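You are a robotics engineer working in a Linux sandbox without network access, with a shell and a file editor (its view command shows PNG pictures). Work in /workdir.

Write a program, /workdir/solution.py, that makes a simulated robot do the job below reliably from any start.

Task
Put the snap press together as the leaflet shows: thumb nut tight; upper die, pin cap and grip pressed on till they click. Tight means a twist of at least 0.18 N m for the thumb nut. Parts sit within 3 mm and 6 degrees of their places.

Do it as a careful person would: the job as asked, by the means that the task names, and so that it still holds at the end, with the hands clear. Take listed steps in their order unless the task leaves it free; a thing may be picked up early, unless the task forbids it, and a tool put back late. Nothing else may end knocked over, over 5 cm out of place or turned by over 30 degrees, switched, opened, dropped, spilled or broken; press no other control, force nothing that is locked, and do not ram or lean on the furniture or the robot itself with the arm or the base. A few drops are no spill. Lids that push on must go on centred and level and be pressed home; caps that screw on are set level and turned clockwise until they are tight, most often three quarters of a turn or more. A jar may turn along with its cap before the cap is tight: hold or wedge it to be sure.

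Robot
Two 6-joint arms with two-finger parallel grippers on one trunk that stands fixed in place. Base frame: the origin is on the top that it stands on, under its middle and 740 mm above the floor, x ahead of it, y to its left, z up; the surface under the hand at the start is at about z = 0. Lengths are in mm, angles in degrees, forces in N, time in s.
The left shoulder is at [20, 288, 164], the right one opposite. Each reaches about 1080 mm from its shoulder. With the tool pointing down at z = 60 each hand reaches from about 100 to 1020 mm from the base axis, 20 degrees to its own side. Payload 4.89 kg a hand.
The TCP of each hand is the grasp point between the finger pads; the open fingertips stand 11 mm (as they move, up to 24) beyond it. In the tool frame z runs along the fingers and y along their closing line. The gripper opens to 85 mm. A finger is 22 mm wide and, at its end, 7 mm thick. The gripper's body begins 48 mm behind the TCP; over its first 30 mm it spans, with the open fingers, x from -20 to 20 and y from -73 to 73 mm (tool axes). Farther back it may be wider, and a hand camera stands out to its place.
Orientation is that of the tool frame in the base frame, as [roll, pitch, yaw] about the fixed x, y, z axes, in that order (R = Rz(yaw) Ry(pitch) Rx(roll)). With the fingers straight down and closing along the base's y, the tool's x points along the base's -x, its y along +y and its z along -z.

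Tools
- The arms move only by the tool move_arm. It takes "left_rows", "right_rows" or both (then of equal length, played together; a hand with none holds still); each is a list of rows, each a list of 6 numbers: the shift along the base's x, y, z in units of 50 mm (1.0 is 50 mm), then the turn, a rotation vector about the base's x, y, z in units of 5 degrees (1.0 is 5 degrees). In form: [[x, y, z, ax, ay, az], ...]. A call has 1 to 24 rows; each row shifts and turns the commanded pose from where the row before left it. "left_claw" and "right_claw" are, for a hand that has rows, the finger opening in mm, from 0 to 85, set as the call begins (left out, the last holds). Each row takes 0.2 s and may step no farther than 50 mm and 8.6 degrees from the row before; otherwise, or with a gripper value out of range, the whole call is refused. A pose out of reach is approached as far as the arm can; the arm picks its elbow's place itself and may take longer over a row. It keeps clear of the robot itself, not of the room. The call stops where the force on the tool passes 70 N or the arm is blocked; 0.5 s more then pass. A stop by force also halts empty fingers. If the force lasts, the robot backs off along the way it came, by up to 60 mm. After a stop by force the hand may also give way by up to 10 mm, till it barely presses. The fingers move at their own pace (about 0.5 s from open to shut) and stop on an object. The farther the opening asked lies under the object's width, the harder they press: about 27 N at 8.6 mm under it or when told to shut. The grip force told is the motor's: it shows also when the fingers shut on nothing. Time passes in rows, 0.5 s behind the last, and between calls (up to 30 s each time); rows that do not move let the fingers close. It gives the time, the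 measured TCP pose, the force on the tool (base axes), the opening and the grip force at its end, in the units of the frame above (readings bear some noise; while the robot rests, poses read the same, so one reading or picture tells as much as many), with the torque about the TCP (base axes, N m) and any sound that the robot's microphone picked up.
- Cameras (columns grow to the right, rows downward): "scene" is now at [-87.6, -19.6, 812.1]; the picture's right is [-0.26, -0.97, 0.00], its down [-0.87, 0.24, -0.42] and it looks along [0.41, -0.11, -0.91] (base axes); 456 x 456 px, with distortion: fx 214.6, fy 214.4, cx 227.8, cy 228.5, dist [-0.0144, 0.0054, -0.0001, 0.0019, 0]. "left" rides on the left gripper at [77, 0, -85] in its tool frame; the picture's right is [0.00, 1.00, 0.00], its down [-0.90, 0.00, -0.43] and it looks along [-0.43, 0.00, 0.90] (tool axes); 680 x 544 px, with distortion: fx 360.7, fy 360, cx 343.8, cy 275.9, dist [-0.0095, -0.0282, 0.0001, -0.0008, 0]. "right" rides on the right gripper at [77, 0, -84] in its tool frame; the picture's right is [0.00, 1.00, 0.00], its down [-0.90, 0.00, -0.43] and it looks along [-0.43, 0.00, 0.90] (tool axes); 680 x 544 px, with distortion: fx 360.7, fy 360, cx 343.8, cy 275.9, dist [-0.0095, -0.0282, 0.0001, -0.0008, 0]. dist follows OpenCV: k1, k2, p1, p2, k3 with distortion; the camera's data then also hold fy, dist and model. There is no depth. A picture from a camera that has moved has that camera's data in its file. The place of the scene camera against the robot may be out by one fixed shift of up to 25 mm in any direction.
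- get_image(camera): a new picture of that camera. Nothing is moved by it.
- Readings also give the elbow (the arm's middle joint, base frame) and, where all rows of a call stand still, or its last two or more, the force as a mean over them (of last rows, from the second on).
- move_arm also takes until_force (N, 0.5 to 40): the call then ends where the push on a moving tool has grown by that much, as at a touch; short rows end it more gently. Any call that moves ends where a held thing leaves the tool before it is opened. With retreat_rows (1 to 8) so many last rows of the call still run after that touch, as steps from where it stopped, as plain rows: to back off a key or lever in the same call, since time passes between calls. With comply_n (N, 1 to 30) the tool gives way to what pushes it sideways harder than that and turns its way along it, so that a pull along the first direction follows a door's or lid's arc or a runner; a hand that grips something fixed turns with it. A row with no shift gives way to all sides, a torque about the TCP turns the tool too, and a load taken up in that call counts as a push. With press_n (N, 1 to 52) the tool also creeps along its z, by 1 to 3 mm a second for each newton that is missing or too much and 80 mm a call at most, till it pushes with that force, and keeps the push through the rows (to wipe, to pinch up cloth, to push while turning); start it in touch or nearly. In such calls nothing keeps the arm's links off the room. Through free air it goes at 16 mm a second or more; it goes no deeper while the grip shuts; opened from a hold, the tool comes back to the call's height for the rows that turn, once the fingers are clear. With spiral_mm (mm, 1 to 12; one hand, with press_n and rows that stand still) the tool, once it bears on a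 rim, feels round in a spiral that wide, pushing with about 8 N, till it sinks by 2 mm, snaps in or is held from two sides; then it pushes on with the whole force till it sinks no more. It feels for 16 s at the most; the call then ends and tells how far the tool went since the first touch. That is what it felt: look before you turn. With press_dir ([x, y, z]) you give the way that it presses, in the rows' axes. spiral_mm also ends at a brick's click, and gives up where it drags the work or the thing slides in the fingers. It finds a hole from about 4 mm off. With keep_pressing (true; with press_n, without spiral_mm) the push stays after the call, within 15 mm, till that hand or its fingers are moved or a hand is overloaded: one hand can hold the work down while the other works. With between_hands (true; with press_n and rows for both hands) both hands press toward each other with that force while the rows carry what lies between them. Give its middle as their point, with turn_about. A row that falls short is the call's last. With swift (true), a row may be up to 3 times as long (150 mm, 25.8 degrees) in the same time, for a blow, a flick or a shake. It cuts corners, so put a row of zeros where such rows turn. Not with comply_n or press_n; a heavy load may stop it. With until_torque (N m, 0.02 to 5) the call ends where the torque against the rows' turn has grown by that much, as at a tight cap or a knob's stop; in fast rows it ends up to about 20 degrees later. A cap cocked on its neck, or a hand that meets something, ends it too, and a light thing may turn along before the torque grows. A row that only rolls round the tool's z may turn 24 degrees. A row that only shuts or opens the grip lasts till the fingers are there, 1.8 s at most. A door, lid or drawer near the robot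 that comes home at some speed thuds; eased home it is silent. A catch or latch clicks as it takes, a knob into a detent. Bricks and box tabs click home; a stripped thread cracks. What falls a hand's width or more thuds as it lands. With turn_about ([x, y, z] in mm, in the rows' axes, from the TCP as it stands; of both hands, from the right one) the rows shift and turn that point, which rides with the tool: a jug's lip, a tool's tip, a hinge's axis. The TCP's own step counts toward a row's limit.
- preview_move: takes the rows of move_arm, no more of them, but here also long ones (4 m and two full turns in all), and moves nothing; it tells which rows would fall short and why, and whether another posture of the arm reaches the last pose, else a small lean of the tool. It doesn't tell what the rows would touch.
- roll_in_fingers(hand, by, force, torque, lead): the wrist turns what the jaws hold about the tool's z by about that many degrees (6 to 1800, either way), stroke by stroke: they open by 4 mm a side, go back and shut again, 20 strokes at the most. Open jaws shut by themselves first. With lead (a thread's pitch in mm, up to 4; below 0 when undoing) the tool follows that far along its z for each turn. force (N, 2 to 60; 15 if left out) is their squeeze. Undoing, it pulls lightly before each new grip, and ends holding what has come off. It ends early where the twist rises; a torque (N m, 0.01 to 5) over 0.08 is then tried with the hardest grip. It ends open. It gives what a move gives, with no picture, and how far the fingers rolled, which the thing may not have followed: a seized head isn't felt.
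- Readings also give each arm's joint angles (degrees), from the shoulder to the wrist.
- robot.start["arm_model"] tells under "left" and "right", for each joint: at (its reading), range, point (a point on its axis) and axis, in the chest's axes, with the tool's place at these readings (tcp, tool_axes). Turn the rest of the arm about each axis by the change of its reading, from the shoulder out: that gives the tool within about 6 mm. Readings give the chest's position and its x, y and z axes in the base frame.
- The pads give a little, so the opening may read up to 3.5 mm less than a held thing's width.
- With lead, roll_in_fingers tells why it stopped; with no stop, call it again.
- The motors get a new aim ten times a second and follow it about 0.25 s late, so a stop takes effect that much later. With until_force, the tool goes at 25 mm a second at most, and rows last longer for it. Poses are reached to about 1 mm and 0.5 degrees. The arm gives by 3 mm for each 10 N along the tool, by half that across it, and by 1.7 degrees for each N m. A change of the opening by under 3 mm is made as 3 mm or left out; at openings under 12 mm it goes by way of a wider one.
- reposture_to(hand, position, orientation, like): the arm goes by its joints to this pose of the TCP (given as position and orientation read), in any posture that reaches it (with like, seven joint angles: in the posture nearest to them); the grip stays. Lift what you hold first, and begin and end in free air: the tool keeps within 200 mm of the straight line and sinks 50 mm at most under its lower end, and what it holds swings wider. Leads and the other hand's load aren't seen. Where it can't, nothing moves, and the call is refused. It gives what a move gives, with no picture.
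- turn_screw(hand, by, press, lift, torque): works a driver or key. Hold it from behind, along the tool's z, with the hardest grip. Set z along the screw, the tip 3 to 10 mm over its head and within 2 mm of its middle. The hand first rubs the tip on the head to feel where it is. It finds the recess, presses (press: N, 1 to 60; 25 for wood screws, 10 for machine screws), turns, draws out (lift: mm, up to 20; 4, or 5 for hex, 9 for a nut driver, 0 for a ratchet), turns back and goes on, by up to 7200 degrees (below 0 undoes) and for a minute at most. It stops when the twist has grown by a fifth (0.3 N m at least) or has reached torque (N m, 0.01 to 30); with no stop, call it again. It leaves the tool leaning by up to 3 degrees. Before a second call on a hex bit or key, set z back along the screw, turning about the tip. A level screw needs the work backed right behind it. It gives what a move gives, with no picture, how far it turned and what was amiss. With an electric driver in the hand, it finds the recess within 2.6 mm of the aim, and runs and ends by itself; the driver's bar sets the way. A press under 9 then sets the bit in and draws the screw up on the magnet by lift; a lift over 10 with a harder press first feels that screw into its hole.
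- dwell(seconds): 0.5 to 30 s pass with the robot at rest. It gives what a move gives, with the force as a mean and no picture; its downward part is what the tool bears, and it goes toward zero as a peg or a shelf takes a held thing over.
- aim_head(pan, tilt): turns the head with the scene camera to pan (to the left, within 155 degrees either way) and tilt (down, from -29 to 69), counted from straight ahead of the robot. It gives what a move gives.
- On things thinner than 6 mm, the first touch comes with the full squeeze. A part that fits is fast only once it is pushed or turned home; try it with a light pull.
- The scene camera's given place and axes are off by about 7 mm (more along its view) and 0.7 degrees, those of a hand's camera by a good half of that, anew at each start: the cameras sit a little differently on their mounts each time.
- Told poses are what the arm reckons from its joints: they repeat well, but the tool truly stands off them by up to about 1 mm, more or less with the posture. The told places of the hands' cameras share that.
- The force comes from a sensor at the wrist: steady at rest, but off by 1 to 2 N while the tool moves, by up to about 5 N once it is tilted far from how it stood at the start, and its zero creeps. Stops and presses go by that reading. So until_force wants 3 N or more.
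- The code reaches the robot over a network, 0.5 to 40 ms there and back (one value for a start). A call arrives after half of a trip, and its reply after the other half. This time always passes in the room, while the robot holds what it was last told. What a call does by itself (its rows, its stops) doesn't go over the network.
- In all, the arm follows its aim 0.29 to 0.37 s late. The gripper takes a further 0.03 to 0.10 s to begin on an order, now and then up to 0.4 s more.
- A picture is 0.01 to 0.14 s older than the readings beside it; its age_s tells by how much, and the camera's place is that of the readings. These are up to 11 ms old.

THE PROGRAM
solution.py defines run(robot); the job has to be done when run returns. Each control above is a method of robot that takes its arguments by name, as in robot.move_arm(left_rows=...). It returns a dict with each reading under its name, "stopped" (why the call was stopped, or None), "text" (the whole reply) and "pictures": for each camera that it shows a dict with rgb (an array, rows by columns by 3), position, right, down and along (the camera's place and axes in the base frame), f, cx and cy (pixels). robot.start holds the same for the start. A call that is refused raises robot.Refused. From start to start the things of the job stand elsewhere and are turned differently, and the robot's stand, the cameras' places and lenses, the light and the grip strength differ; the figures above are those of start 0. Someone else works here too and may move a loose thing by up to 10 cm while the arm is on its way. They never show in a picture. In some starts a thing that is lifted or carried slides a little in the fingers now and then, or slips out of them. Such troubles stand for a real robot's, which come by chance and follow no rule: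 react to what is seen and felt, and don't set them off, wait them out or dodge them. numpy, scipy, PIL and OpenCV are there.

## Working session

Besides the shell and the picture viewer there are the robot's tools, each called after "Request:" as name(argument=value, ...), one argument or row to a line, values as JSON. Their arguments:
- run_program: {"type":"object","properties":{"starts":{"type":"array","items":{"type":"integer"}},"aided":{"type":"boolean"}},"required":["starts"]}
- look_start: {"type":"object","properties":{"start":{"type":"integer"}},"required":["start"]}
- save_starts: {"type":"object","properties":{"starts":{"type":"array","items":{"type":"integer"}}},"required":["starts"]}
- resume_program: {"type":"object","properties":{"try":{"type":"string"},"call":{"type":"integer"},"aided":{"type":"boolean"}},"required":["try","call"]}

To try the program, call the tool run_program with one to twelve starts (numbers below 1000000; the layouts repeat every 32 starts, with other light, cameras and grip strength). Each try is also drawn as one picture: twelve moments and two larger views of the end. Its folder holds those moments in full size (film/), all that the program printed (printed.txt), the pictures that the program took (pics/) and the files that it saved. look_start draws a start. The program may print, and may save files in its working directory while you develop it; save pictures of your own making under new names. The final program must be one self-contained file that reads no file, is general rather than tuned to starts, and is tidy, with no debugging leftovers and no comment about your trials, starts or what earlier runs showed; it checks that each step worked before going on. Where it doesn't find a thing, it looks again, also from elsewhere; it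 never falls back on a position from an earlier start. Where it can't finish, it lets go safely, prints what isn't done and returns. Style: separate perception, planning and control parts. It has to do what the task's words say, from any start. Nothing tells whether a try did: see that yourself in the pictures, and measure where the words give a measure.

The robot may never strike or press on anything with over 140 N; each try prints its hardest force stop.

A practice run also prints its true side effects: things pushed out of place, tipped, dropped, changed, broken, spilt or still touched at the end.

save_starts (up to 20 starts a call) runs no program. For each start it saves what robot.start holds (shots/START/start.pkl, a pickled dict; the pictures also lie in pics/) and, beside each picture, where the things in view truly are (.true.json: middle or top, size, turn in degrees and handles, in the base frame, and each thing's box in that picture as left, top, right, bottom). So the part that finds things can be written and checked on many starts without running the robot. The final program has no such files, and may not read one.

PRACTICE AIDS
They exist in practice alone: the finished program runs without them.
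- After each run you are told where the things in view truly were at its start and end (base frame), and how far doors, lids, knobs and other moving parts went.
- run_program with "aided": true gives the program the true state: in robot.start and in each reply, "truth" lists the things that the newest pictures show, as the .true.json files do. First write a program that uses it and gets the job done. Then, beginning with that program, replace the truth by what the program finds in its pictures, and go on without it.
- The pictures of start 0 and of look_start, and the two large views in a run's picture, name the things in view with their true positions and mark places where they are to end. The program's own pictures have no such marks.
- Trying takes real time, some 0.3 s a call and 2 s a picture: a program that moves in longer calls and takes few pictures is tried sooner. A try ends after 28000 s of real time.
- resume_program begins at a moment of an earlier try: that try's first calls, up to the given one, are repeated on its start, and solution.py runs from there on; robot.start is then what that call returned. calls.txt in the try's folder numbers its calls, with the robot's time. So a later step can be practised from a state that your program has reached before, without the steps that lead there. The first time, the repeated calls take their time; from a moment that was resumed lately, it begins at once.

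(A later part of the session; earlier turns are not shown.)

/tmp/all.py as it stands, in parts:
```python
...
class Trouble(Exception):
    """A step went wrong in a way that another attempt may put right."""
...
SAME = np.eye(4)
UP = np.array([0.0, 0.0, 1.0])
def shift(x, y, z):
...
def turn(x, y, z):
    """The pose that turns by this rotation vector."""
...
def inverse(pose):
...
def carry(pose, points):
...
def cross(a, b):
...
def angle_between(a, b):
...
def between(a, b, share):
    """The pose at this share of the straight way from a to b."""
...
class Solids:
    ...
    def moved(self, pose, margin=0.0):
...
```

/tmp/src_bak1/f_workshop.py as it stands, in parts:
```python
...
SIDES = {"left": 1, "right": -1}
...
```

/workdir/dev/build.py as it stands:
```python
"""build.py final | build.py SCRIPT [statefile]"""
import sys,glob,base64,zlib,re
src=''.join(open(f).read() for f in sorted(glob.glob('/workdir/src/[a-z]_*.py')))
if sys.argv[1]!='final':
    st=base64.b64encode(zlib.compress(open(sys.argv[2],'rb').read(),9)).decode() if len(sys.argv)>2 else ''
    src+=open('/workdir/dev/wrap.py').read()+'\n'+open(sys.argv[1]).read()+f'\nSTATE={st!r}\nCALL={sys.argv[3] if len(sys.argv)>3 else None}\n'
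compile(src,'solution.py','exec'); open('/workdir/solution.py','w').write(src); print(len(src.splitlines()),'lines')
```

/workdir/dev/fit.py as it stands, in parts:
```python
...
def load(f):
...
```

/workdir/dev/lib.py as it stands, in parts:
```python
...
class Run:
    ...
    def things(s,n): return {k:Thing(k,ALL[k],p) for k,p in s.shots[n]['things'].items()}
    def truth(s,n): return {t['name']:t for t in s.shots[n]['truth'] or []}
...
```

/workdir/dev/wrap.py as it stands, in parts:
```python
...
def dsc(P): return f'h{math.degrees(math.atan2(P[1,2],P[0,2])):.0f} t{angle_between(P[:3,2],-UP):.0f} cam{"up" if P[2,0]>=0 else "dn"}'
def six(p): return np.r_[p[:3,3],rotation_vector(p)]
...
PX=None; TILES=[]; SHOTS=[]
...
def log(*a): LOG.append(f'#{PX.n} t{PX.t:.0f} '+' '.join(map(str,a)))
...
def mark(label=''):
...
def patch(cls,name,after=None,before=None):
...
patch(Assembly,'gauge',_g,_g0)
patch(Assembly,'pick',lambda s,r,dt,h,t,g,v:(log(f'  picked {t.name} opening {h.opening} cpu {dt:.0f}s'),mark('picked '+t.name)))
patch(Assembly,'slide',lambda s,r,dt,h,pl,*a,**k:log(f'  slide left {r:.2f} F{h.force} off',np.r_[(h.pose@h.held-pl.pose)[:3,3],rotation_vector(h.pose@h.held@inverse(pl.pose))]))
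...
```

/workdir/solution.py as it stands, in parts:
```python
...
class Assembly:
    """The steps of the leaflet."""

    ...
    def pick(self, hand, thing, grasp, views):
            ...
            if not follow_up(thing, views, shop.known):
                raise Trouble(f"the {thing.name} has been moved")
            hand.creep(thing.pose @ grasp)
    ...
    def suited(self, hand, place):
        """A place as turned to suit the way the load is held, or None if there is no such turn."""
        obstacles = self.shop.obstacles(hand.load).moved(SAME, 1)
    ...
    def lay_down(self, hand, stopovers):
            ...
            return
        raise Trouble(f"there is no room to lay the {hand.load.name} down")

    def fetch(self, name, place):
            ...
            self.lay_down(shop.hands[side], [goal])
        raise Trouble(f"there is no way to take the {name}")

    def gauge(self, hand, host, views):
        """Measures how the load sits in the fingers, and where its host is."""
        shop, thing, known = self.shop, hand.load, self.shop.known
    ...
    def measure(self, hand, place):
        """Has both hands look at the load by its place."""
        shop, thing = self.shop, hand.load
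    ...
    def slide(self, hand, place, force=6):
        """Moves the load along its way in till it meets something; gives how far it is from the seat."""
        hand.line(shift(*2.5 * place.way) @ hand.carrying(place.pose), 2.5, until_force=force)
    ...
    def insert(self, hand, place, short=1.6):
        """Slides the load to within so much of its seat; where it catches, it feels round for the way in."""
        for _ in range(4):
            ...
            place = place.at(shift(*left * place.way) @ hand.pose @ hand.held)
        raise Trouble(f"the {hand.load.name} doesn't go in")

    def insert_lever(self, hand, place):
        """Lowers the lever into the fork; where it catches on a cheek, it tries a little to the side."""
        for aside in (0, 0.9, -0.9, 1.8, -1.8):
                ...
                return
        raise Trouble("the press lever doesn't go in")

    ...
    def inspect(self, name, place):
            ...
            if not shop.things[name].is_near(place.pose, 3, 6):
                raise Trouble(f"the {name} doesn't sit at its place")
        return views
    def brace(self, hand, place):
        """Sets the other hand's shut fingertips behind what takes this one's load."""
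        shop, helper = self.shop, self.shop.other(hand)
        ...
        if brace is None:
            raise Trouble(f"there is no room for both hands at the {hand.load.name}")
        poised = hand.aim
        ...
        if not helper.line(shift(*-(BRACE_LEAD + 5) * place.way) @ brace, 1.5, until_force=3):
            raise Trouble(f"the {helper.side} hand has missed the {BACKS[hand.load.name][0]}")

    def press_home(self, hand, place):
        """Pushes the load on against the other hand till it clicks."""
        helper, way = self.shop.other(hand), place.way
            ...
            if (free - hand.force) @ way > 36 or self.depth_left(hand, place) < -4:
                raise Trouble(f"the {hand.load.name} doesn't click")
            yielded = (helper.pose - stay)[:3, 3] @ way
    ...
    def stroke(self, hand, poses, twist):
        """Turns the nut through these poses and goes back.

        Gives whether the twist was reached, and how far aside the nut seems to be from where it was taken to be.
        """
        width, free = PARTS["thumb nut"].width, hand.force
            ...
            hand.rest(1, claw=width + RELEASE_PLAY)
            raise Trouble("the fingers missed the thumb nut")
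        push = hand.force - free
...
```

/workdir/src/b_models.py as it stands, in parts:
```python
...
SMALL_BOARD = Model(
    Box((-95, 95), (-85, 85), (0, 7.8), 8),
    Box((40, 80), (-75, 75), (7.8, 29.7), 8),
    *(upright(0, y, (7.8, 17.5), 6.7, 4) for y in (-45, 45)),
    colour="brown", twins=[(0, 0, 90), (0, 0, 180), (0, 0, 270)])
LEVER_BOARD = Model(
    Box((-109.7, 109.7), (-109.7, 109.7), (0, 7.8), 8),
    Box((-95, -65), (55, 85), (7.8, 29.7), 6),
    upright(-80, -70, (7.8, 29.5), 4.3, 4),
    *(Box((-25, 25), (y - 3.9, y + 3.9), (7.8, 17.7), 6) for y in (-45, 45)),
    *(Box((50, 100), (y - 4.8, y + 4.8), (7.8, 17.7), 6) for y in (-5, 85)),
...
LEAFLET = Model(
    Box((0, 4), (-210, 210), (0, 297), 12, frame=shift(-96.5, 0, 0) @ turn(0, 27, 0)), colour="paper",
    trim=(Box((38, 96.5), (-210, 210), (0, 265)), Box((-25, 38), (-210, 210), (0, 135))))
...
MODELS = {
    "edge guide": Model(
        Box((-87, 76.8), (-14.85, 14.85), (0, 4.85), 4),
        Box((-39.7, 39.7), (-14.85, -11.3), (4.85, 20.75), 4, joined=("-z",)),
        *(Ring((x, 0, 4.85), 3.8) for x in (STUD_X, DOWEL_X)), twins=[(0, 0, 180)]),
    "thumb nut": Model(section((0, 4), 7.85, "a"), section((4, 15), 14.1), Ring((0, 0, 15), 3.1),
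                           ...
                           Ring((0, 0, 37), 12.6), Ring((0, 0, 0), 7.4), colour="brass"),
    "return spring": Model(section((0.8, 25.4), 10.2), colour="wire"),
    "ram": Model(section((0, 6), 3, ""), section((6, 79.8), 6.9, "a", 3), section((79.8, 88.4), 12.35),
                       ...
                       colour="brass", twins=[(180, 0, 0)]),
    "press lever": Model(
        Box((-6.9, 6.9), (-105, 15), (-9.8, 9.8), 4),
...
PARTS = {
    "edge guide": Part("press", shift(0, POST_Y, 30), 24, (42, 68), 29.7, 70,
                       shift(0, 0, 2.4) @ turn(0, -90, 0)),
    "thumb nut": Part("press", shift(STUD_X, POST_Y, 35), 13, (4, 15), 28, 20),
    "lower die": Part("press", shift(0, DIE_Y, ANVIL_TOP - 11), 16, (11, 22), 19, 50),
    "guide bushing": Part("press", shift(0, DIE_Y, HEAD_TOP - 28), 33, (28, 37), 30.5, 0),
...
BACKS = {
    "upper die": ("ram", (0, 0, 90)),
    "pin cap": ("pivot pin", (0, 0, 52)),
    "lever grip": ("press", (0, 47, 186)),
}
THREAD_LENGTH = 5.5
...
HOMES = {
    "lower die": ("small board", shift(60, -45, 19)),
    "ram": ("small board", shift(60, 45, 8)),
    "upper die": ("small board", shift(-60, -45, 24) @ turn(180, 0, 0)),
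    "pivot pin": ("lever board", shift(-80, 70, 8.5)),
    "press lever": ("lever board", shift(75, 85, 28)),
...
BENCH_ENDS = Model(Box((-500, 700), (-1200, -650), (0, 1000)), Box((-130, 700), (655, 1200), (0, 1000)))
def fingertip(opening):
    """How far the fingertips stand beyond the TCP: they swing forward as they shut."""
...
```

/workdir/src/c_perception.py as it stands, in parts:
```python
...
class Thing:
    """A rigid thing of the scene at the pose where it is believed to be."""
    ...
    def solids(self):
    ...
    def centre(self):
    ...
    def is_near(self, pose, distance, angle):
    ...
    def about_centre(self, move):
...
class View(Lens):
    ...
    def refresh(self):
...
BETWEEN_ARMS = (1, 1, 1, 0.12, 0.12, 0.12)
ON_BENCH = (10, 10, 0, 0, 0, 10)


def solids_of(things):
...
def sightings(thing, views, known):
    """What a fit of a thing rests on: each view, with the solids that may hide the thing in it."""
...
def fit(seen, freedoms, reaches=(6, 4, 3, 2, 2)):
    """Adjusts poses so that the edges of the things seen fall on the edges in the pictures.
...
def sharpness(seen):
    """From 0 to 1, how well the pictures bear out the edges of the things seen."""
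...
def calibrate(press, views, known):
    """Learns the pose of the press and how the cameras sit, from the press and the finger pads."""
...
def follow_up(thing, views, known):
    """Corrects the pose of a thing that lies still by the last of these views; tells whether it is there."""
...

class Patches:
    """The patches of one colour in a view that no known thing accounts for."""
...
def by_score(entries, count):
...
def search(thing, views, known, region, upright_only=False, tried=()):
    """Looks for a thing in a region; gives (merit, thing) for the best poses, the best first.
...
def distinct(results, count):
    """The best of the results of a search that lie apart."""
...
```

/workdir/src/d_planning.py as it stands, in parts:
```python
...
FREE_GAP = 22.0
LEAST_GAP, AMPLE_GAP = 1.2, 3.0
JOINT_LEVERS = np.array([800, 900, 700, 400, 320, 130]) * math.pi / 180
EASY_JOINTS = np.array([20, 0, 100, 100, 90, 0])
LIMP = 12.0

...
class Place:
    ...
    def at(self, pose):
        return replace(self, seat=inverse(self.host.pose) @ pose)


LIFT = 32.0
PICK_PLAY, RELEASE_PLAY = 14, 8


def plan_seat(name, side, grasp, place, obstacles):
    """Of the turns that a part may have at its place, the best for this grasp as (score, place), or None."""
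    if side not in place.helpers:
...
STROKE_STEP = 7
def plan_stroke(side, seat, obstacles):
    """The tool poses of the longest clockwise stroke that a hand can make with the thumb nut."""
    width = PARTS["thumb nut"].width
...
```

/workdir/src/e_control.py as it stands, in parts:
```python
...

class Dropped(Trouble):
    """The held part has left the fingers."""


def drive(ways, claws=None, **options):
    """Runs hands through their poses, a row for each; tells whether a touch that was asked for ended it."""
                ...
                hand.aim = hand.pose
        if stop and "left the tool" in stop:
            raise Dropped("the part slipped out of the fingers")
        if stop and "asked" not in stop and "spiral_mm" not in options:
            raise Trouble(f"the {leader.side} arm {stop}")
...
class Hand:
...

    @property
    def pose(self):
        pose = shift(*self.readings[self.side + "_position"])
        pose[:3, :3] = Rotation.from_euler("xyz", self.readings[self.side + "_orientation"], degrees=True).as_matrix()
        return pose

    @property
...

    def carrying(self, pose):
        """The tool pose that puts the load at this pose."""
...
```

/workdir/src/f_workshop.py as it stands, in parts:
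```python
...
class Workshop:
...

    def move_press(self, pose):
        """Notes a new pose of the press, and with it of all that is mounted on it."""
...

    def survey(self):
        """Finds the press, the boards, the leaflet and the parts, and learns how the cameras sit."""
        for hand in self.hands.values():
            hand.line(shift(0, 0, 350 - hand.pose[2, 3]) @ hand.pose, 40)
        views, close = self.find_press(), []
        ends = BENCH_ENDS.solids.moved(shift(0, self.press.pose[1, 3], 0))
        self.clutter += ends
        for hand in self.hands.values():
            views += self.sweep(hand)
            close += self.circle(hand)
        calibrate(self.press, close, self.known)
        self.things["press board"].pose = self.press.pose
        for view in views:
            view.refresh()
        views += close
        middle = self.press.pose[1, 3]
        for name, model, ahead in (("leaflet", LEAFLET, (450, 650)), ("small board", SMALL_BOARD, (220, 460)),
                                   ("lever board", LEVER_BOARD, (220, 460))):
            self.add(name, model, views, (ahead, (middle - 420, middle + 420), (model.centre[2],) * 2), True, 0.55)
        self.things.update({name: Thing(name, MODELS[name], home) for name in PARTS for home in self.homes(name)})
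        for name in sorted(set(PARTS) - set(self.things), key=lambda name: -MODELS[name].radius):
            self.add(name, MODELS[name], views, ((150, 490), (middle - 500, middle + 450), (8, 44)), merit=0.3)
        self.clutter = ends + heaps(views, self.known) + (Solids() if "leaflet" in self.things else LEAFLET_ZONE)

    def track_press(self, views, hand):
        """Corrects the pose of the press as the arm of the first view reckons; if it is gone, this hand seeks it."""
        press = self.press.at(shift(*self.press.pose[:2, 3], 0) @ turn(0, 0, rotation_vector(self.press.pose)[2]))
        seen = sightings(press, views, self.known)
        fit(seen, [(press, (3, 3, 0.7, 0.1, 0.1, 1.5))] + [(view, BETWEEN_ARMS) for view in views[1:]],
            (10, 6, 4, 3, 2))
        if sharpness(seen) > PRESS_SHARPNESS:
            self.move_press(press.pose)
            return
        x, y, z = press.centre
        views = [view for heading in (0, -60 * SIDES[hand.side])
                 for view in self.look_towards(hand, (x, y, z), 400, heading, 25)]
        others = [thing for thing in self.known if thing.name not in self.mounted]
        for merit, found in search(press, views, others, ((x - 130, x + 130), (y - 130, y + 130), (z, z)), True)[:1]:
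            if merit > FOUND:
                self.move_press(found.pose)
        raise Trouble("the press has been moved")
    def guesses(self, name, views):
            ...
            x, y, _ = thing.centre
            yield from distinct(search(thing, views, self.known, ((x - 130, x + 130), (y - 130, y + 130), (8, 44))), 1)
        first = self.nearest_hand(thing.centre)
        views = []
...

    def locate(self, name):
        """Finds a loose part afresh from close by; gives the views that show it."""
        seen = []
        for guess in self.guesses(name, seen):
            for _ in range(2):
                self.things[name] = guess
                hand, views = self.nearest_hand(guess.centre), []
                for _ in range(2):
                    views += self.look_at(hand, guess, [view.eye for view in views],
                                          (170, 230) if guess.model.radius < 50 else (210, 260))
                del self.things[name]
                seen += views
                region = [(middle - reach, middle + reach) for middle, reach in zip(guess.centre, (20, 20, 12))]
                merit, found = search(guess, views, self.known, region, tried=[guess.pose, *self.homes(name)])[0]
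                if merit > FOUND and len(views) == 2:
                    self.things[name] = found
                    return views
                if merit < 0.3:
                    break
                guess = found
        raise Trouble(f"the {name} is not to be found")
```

```bash
cd /workdir; cp -r src /tmp/src_bak2; cat > src/g_job.py <<'E'


ATTEMPTS = 7
SEEN_WELL = 0.3


class Assembly:
    """The steps of the leaflet."""

    def __init__(self, shop):
        self.shop = shop
        self.clicked = set()

    # --- Places

    def braces(self, helper, name, place, obstacles):
        back, point = BACKS[name]
        return braces(helper.side, carry(self.shop.things[back].pose, point), -place.way, obstacles)

    def place_of(self, name):
        """Where a part is to be let go; for the nut that is the start of the thread."""
        shop, part = self.shop, PARTS[name]
        seat = part.seat @ shift(0, 0, THREAD_LENGTH * (name == "thumb nut"))
        place = Place(shop.things[part.host], seat, seat[:3, 2] * part.lead)
        if name not in BACKS:
            return place
        return replace(place, helpers={
            shop.other(helper).side: arm_solids(helper.side, brace, 0).moved(SAME, -14)
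            for helper in shop.hands.values()
            for brace in itertools.islice(self.braces(helper, name, place, shop.obstacles()), 1)})

    def suited(self, hand, place):
        """A place as turned to suit the way the load is held, or None if there is no such turn."""
        obstacles = self.shop.obstacles(hand.load).moved(SAME, 1)
        setting = plan_seat(hand.load.name, hand.side, inverse(hand.held), place, obstacles)
        return setting and setting[1]

    def sits(self, name, place):
        return self.shop.things[name].is_near(place.pose, 3, 6) and (name not in BACKS or name in self.clicked)

    # --- Taking parts and letting them go

    def pick(self, hand, thing, grasp, views, lift):
        shop, width = self.shop, PARTS[thing.name].width
        shop.travel(hand, thing.pose @ grasp, width + PICK_PLAY)
        for _ in range(2):
            views.append(shop.look(hand))
            if not follow_up(thing, views, shop.known):
                raise Trouble(f"the {thing.name} has been moved")
            hand.creep(thing.pose @ grasp)
            hand.settle(thing.pose @ grasp)
        hand.grip()
        hand.load, hand.held = thing, as_gripped(thing.name, inverse(hand.pose) @ thing.pose)
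        if not hand.holds or hand.line(shift(*lift) @ hand.pose, 5, until_force=12):
            self.release(hand)
            raise Trouble(f"the {thing.name} didn't come with the fingers")

    def release(self, hand):
        thing = hand.load
        thing.pose = hand.pose @ hand.held
        hand.load = None
        hand.rest(1, claw=PARTS[thing.name].width + RELEASE_PLAY)
        self.shop.withdraw(hand)

    def lay_down(self, hand, spots=None):
        """Puts the load down at the first of these places, or of any on the boards, that suits the way it is held."""
        shop = self.shop
        spots = spots or stopovers(hand.load, shop.boards, shop.obstacles(hand.load))
        for spot in filter(None, (self.suited(hand, spot) for spot in spots)):
            shop.travel(hand, hand.carrying(spot.poised))
            self.slide(hand, spot, 4)
            self.release(hand)
            return
        raise Trouble(f"there is no room to lay the {hand.load.name} down")

    def fetch(self, name, place):
        """Gives a hand that holds a part in a way that suits its place, or None if the part sits there already."""
        shop = self.shop
        for _ in range(4):
            for hand in shop.hands.values():
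                if hand.load and self.suited(hand, place):
                    return hand
                if hand.load:
                    self.lay_down(hand)
            views, thing = shop.locate(name), shop.things[name]
            if name == "return spring" and thing.pose[2, 2] < -0.3:
                thing.pose = thing.about_centre(turn(180, 0, 0)).pose
            if self.sits(name, place):
                return None
            near = shop.nearest_hand(thing.centre)
            move = plan_move(thing, (near.side, shop.other(near).side), place, shop.boards, shop.obstacles(thing))
            if move is None:
                break
            side, grasp, goal = move
            self.pick(shop.hands[side], thing, grasp, views, place.way_back(thing))
            if goal is not place:
                self.lay_down(shop.hands[side], [goal])
        raise Trouble(f"there is no way to take the {name}")

    # --- Lining up

    def gauge(self, hand, host, views):
        """Measures how the load sits in the fingers, and where its host is."""
        shop, thing, known = self.shop, hand.load, self.shop.known
        shop.track_press(views, shop.other(hand))
        pinch = hand.pose @ shift(0, 0, fingertip(hand.opening) - 8)
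        thing.pose = slid(thing, pinch, views, known)
        seen = sightings(shop.press, views, known) + sightings(thing, views, known)
        freedoms = [(thing, IN_FINGERS, pinch)] + [(view, BETWEEN_ARMS) for view in views[1:]]
        if host is not shop.press:
            seen += sightings(host, views, known)
            freedoms.append((host, (0.7, 0.7, 0.7, 1, 1, 0 if host.model.is_round else 1)))
        fit(seen, freedoms, (6, 4, 3, 2, 2))
        if sharpness(sightings(thing, views, known)) > SEEN_WELL:
            hand.held = inverse(hand.pose) @ thing.pose

    def measure(self, hand, place):
        """Has both hands look at the load by its place."""
        shop, thing = self.shop, hand.load
        views = [shop.look(hand)]
        at_seat = arm_solids(hand.side, hand.carrying(place.pose), hand.opening + RELEASE_PLAY)
        eyes = [thing.centre + hand.pose[:3, :3] @ way for way in ((1, 0, 0), (1, 0, 1), (0, 0, 1), (1, 0, -1))]
        for _ in range(2):
            views += shop.look_at(shop.other(hand), thing, eyes, (170, 210, 260), (75, 60, 45, 30), at_seat)
            eyes = [views[-1].eye]
        self.gauge(hand, place.host, views)

    def line_up(self, hand, place):
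        """Brings the load before its place and measures it there; gives the place as turned to suit the grasp."""
        for _ in range(3):
            turned = self.suited(hand, place)
            if turned is None:
                break
            self.shop.travel(hand, hand.carrying(turned.poised))
            if hand.line(hand.carrying(turned.poised), 5, until_force=8):
                hand.line(shift(*-8 * turned.way) @ hand.pose, 4)
            self.measure(hand, turned)
            if hand.load.at(hand.pose @ hand.held).is_near(turned.poised, 5, 5):
                hand.settle(hand.carrying(turned.poised))
                return turned
        raise Trouble(f"the {hand.load.name} can't be lined up as it is held")

    # --- Putting parts in

    def depth_left(self, hand, place):
        return (place.pose - hand.pose @ hand.held)[:3, 3] @ place.way

    def slide(self, hand, place, force=6):
        """Moves the load along its way in till it meets something; gives how far it is from the seat."""
        hand.line(shift(*2.5 * place.way) @ hand.carrying(place.pose), 2.5, until_force=force)
        return self.depth_left(hand, place)

    def back_off(self, hand, place):
        """Draws the load back the way it went in."""
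        hand.aim = hand.pose
        hand.line(shift(*(self.depth_left(hand, place) - np.linalg.norm(place.entry)) * place.way) @ hand.pose, 4)

    def insert(self, hand, place, short=1.6):
        """Slides the load to within so much of its seat; where it catches, it feels round for the way in."""
        for _ in range(4):
            caught = self.slide(hand, place)
            if caught < short:
                return
            hand.play([hand.aim] * 2, press_n=8, press_dir=place.way.tolist(), spiral_mm=3)
            left = self.depth_left(hand, place)
            if left > caught - 1.2:
                break
            place = place.at(shift(*left * place.way) @ hand.pose @ hand.held)
        raise Trouble(f"the {hand.load.name} doesn't go in")

    def insert_lever(self, hand, place):
        """Lowers the lever into the fork; where it catches on a cheek, it tries a little to the side."""
        for aside in (0, 0.9, -0.9, 1.8, -1.8):
            tried = place.at(place.pose @ shift(aside, 0, 0))
            hand.settle(hand.carrying(tried.poised))
            if self.slide(hand, tried) < 1.6:
                return
        raise Trouble("the press lever doesn't go in")

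    def brace(self, hand, place):
        """Sets the other hand's shut fingertips behind what takes this one's load."""
        shop, helper = self.shop, self.shop.other(hand)
        obstacles = shop.space(helper).obstacles + arm_solids(hand.side, hand.carrying(place.pose), hand.opening)
        brace = next(self.braces(helper, hand.load.name, place, obstacles), None)
        if brace is None:
            raise Trouble(f"there is no room for both hands at the {hand.load.name}")
        poised = hand.aim
        helper.rest(1, claw=0)
        shop.travel(helper, brace)
        helper.creep(brace)
        if not np.allclose(hand.aim, poised):
            shop.travel(hand, poised, give_way=False)
            hand.creep(poised)
        if not helper.line(shift(*-(BRACE_LEAD + 5) * place.way) @ brace, 1.5, until_force=3):
            raise Trouble(f"the {helper.side} hand has missed the {BACKS[hand.load.name][0]}")

    def press_home(self, hand, place):
        """Pushes the load on against the other hand till it clicks."""
        self.brace(hand, place)
        helper, way = self.shop.other(hand), place.way
        stay, free, clicks = helper.pose, hand.force, hand.clicks
        self.insert(hand, place, 3.5)
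        while hand.clicks == clicks and (free - hand.force) @ way < 36 and self.depth_left(hand, place) > -5:
            yielded = (helper.pose - stay)[:3, 3] @ way
            drive({hand: [shift(*way) @ hand.aim] * 3, helper: [shift(*-(0.5 + yielded) * way) @ helper.aim] * 3})
        if hand.clicks > clicks:
            self.clicked.add(hand.load.name)
        drive({hand: [hand.pose] * 2, helper: [shift(*share * way) @ stay for share in (0, 3)]})
        if hand.load.name not in self.clicked:
            raise Trouble(f"the {hand.load.name} doesn't click")

    def inspect(self, name, place):
        """Makes sure that a part which was let go sits at its place."""
        shop, thing = self.shop, self.shop.things[name]
        views = [shop.look(hand) for hand in shop.hands.values()]
        for hand in (*shop.hands.values(), None):
            seen = sightings(thing, views, shop.known)
            freedoms = [(thing, (1, 1, 1, 1.5, 1.5, 0 if thing.model.is_round else 1.5))]
            fit(seen + sightings(shop.press, views, shop.known),
                freedoms + [(view, BETWEEN_ARMS) for view in views], (6, 4, 3, 2))
            if sharpness(seen) > SEEN_WELL and self.sits(name, place):
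                return views
            if hand:
                views += shop.look_at(hand, thing, [view.eye for view in views], tilts=(70, 50, 30))
        raise Trouble(f"the {name} doesn't sit at its place")

    def mount(self, name):
        """Puts a part on the press."""
        place = self.place_of(name)
        hand = self.fetch(name, place)
        if hand is None:
            return
        place = self.line_up(hand, place)
        put_in = self.press_home if name in BACKS else self.insert_lever if name == "press lever" else self.insert
        try:
            put_in(hand, place)
        except Trouble:
            if hand.holds and name not in self.clicked:
                self.back_off(hand, place)
            else:
                self.release(hand)
            raise
        self.release(hand)
        self.shop.withdraw(self.shop.other(hand))
        self.inspect(name, place)

    # --- The thumb nut

    def stroke(self, hand, poses, twist):
        """Turns the nut through these poses and goes back.

        Gives whether the twist was reached, and how far aside the nut seems to be from where it was taken to be.
        """
        width, free = PARTS["thumb nut"].width, hand.force
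        hand.grip()
        if abs(hand.opening - width) > 3.5:
            hand.rest(1, claw=width + RELEASE_PLAY)
            raise Trouble("the fingers missed the thumb nut")
        push = hand.force - free
        reached = hand.play(poses[1:], until_torque=twist)
        push += hand.force
        hand.rest(1, claw=width + RELEASE_PLAY)
        push -= hand.force
        got_to = np.argmin([angle_between(pose[:3, 1], hand.pose[:3, 1]) for pose in poses])
        hand.play(poses[got_to::-1])
        return reached, push * (0.06, 0.06, 0)

    def tighten(self, name):
        """Screws the nut down till it resists in two strokes running, then firmly home."""
        shop, part = self.shop, PARTS[name]
        nut, place = shop.things[name], Place(shop.press, part.seat, UP)
        side, poses = max(((side, plan_stroke(side, place.pose, shop.obstacles(nut))) for side in SIDES),
                          key=lambda plan: len(plan[1]))
        hand, resisted = shop.hands[side], 0
        shop.travel(hand, poses[0], part.width + RELEASE_PLAY)
        hand.creep(poses[0])
        for _ in range(3200 // (STROKE_STEP * (len(poses) - 1))):
            reached, aside = self.stroke(hand, poses, 0.24)
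            poses = [shift(*aside) @ pose for pose in poses]
            hand.play(poses[:1])
            resisted = resisted + 1 if reached else 0
            if resisted == 2:
                break
        else:
            raise Trouble(f"the {name} doesn't get tight")
        slow = [between(a, b, share / 4) for a, b in zip(poses[:6], poses[1:]) for share in range(4)]
        self.stroke(hand, slow, 0.42)
        nut.pose = place.pose
        shop.withdraw(hand)
        self.inspect(name, place)

    # --- The whole

    def recover(self):
        """Brings both hands into free air, and notes what they have lost."""
        for hand in self.shop.hands.values():
            hand.aim = hand.pose
            hand.rest(2)
            if hand.load and not hand.holds:
                self.release(hand)
            self.shop.withdraw(hand)

    def persist(self, step, name):
        """Tries a step till it works, now and then with a fresh look at the bench; tells whether it did."""
        for attempt in range(ATTEMPTS):
            try:
                if attempt:
                    self.recover()
                if attempt in (3, 5):
                    self.shop.look_round()
                step(name)
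                return True
            except Exception as trouble:
                print(f"{name}: {trouble}")
        return False

    def assemble(self):
        """Follows the leaflet till a step can't be done."""
        for name in PARTS:
            if name in self.shop.mounted:
                continue
            steps = (self.mount, self.tighten) if name == "thumb nut" else (self.mount,)
            if not all(self.persist(step, name) for step in steps):
                return
            self.shop.mounted.append(name)

    def stand_clear(self):
        """Puts down what is still held, and takes the hands away from the press."""
        self.recover()
        for hand in self.shop.hands.values():
            if hand.load:
                self.lay_down(hand)
            self.shop.park(hand)


def run(robot):
    shop = Workshop(robot)
    job = Assembly(shop)
    for stage in (shop.survey, job.assemble, job.stand_clear):
        try:
            stage()
        except Exception as trouble:
            print(trouble)
    left = [name for name in PARTS if name not in shop.mounted]
    print("Not done: " + ", ".join(left) + "." if left else "The snap press is put together.")
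E
python3 - <<'E'
p='/workdir/src/e_control.py'; s=open(p).read()
s=s.replace('''class Dropped(Trouble):
    """The held part has left the fingers."""


''','')
s=s.replace('''        if stop and "left the tool" in stop:
            raise Dropped("the part slipped out of the fingers")
''','''        if stop and "left the tool" in stop:
            raise Trouble("the part has slipped out of the fingers")
''')
s=s.replace('''    def carrying(self, pose):''','''    @property
    def holds(self):
        """Whether the fingers are as far apart as their load is wide."""
        return abs(self.opening - PARTS[self.load.name].width) < 3.5

    def carrying(self, pose):''')
open(p,'w').write(s)

p='/workdir/src/d_planning.py'; s=open(p).read()
s=s.replace('''        return replace(self, seat=inverse(self.host.pose) @ pose)

''','''        return replace(self, seat=inverse(self.host.pose) @ pose)

    def way_back(self, thing):
        """The shift that frees a part: back along its way in if it has got part of that way, else upward."""
        back = (self.poised - thing.pose)[:3, 3]
        on_way = np.linalg.norm(cross(back, self.way)) < 2.5 and 0 < -back @ self.way < np.linalg.norm(self.entry) + 3
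        return self.way * (back @ self.way) if on_way else LIFT * UP

''')
s=s.replace('''LIFT = 32.0
PICK_PLAY, RELEASE_PLAY = 14, 8


def plan_seat''','''def plan_seat''')
s=s.replace('''LEAST_GAP, AMPLE_GAP = 1.2, 3.0
''','''LEAST_GAP, AMPLE_GAP = 1.2, 3.0
LIFT = 32.0
PICK_PLAY, RELEASE_PLAY = 14, 8
''')
open(p,'w').write(s)

p='/workdir/src/c_perception.py'; s=open(p).read()
s=s.replace('''ON_BENCH = (10, 10, 0, 0, 0, 10)
''','''ON_BENCH = (10, 10, 0, 0, 0, 10)
IN_FINGERS = (3, 0.25, 3, 0.5, 6, 0.5)
''')
s=s.replace('''class Patches:''','''def slid(thing, pinch, views, known):
    """The pose of a held thing, which may have slid and turned between the pads, about their pinch."""
    def tried(x, z, angle):
        guess = thing.at(pinch @ shift(x, 0, z) @ turn(0, angle, 0) @ inverse(pinch) @ thing.pose)
        seen = sightings(guess, views, known)
        fit(seen, [(guess, IN_FINGERS, pinch)], (8, 6, 4, 3, 2))
        return sharpness(seen), guess.pose

    grade, pose = tried(0, 0, 0)
    if grade < 0.5:
        (best, found), = by_score(itertools.starmap(tried, itertools.product((-6, 0, 6), (-6, 0, 6), (-16, 0, 16))), 1)
        if best > max(grade + 0.07, 0.35):
            return found
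    return pose


class Patches:''')
open(p,'w').write(s)

p='/workdir/src/f_workshop.py'; s=open(p).read()
old=s[s.index('    def survey(self):'):s.index('    def track_press(')]
new='''    def survey(self):
        """Finds the press, learns how the cameras sit, and takes stock of the bench."""
        for hand in self.hands.values():
            hand.line(shift(0, 0, 350 - hand.pose[2, 3]) @ hand.pose, 40)
        views, close = self.find_press(), []
        self.clutter += self.bench_ends
        for hand in self.hands.values():
            views += self.sweep(hand)
            close += self.circle(hand)
        calibrate(self.press, close, self.known)
        self.things["press board"].pose = self.press.pose
        for view in views:
            view.refresh()
        self.take_stock(views + close)

    def look_round(self):
        """Looks anew at the press and the bench with the hands that are free."""
        free = [hand for hand in self.hands.values() if not hand.load]
        views, close = [], []
        for hand in free:
            views += self.sweep(hand)
            close += self.circle(hand)
        self.track_press(close, free[0])
        if len(free) == 2:
            self.take_stock(views + close)

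    def take_stock(self, views):
        """Finds the leaflet, the boards, the loose parts and what else is in the way."""
        middle = self.press.pose[1, 3]
        at_home = [name for name in HOMES if name not in self.mounted and (
            name not in self.things or any(self.things[name].is_near(home, 5, 10) for home in self.homes(name)))]
        for name, model, ahead in (("leaflet", LEAFLET, (450, 650)), ("small board", SMALL_BOARD, (220, 460)),
                                   ("lever board", LEVER_BOARD, (220, 460))):
            self.add(name, model, views, (ahead, (middle - 420, middle + 420), (model.centre[2],) * 2), True, 0.55)
        self.things.update({name: Thing(name, MODELS[name], home) for name in at_home for home in self.homes(name)})
        for name in sorted(PARTS, key=lambda name: -MODELS[name].radius):
            if name not in self.mounted and not (name in at_home and name in self.things):
                self.add(name, MODELS[name], views, ((150, 490), (middle - 500, middle + 450), (8, 44)), merit=0.3)
        self.clutter = self.bench_ends + heaps(views, self.known)
        if "leaflet" not in self.things:
            self.clutter += LEAFLET_ZONE

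'''
s=s.replace(old,new)
s=s.replace('''    def move_press(self, pose):''','''    @property
    def bench_ends(self):
        return BENCH_ENDS.solids.moved(shift(0, self.press.pose[1, 3], 0))

    def move_press(self, pose):''')
old=s[s.index('    def locate(self, name):'):]
new='''    def locate(self, name):
        """Finds a loose part afresh from close by; gives the views that show it."""
        seen = []
        for guess in self.guesses(name, seen):
            for _ in range(2):
                views = self.close_ups(guess)
                seen += views
                region = [(middle - reach, middle + reach) for middle, reach in zip(guess.centre, (20, 20, 12))]
                merit, guess = search(guess, views, self.known, region, tried=[guess.pose, *self.homes(name)])[0]
                if merit > FOUND:
                    self.things[name] = guess
                    return views
                if merit < 0.3:
                    break
        raise Trouble(f"the {name} is not to be found")

    def close_ups(self, guess):
        """Two views of where a part is thought to be; they also correct the pose of the board that it is on."""
        self.things[guess.name], views = guess, []
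        first = self.nearest_hand(guess.centre)
        for hand in (first, first, self.other(first), self.other(first)):
            if len(views) < 2:
                views += self.look_at(hand, guess, [view.eye for view in views],
                                      (170, 230) if guess.model.radius < 50 else (210, 260))
        if len(views) < 2:
            raise Trouble(f"there is no way to look at the {guess.name}")
        for board in self.boards:
            if np.linalg.norm(board.centre - guess.centre) < board.model.radius + 30:
                fit(sightings(board, views, self.known), [(board, (1, 1, 0, 0, 0, 0.5))])
        del self.things[guess.name]
        return views
'''
s=s.replace(old,new)
s=s.replace('''            yield from distinct(search(thing, views, self.known, ((x - 130, x + 130), (y - 130, y + 130), (8, 44))), 1)
''','''            around = (x - 130, x + 130), (y - 130, y + 130), (8, 44)
            yield from distinct(search(thing, views, self.known, around), 1)
''')
open(p,'w').write(s)
E
awk 'length>120{print FILENAME": "FNR}' src/*.py
```

```text
src/d_planning.py: 183
```

```bash
cd /workdir; python3 - <<'E'
p='/workdir/src/f_workshop.py'; s=open(p).read()
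s=s.replace('''                seen += views
                region =''','''                seen += views
                if len(views) < 2:
                    break
                region =''')
s=s.replace('''        if len(views) < 2:
            raise Trouble(f"there is no way to look at the {guess.name}")
''','')
open(p,'w').write(s)
p='/workdir/src/g_job.py'; s=open(p).read()
s=s.replace('''        shop = self.shop
        for _ in range(4):
            for hand in shop.hands.values():''','''        shop = self.shop
        for _ in range(5):
            for hand in shop.hands.values():''')
open(p,'w').write(s)
p='/workdir/dev/wrap.py'; s=open(p).read()
s=s.replace("lambda s,r,dt,h,t,g,v:(log(f'  picked","lambda s,r,dt,h,t,g,v,l:(log(f'  picked")
s=s.replace('''def run(robot):
    global PX,JOB''','''def _step(name):
    f=getattr(Assembly,name)
    def g(self,part):
        try: f(self,part)
        except Trouble as e:
            log('TROUBLE',part,':',e,'@',[x.name for x in traceback.extract_tb(e.__traceback__)][1:],*[f'{d[0]}:{h.pose[:3,3]} {dsc(h.pose)} o{h.opening} F{h.force}' for d,h in self.shop.hands.items()]); mark('trouble'); raise
        except Exception as e: log('BUG',part,traceback.format_exc()[-900:]); mark('bug'); raise
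        log('DONE',name,part)
        if name=='tighten' or part!='thumb nut': self.shop.mounted.append(part); mark(part+' done'); self.shop.mounted.pop()
        else: mark('nut set')
    setattr(Assembly,name,g)
_step('mount'); _step('tighten')
def _st(s,r,dt,h,poses,tw):
    if r[0] or tw>.3:
        h.robot.get_image(camera=h.side); q=PX.truth.get('thumb nut') or {}; log(f'  stroke {tw} reached {r[0]} aside {r[1]} nut',q.get('yaw'),q.get('centre'))
patch(Assembly,'stroke',_st)
_slid=slid
def slid(thing,pinch,views,known):
    t0=time.process_time(); r=_slid(thing,pinch,views,known); dt=time.process_time()-t0
    if dt>1.5: log(f'  slid search {dt:.0f}s',six(inverse(pinch)@r@inverse(thing.pose)@pinch))
    return r
def verdict():
    P=PX.truth.get('press frame')
    if not P: return
    want={'edge guide':(-5,5,41),'thumb nut':(-70,5,42.3),'lower die':(0,-35,43.7),'guide bushing':(0,-35,120.6),'return spring':(0,-35,147),'ram':(0,-35,125),'upper die':(0,-35,78),'press lever':(0,-39.5,192),'pivot pin':(-2,30.5,180),'pin cap':(23,30.5,180),'lever grip':(0,-114,199)}
    F=shift(*P['centre'][:2],0)@turn(0,0,P['yaw']+90)
    log('VERDICT press',P['centre'],P['yaw'],{n[-5:]:round(float(np.linalg.norm(carry(F,w)-PX.truth[n]['centre'])),1) for n,w in want.items() if n in PX.truth})
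def run(robot):
    global PX,JOB''')
open(p,'w').write(s)
E
cat > dev/s/full.py <<'E'
def script(job,shop):
    if 'press' not in shop.things: shop.survey(); mark('survey')
    else: job.recover()
    job.assemble(); log('MOUNTED',len(shop.mounted)-1); job.stand_clear()
    job.shop.hands['left'].robot.get_image(camera='scene'); verdict()
E
cat > dev/sum.sh <<'E'
#!/bin/bash
# sum.sh FIRST LAST : troubles and verdicts of runs
for n in $(seq $1 ${2:-$1}); do d=$(ls -d /workdir/runs/$(printf %03d $n)_*); echo "== $(basename $d) grip $(grep -o ' g[0-9.]* ' $d/log.txt | sort | uniq -c | sort -rn | head -1 | awk '{print $2}')"
grep -E "TROUBLE|BUG|VERDICT|MOUNTED|Error|heard': '[^s]|slid search|spiral_mm" $d/log.txt | sed -E "s/\{'press_n.*spiral_mm': 3\}/SPIRAL/" | cut -c1-${W:-260}; done
E
chmod +x dev/sum.sh; python3 dev/build.py dev/s/full.py; python3 -m pyflakes solution.py 2>&1 | head
```

```text
2399 lines
python3.13: No module named pyflakes
```

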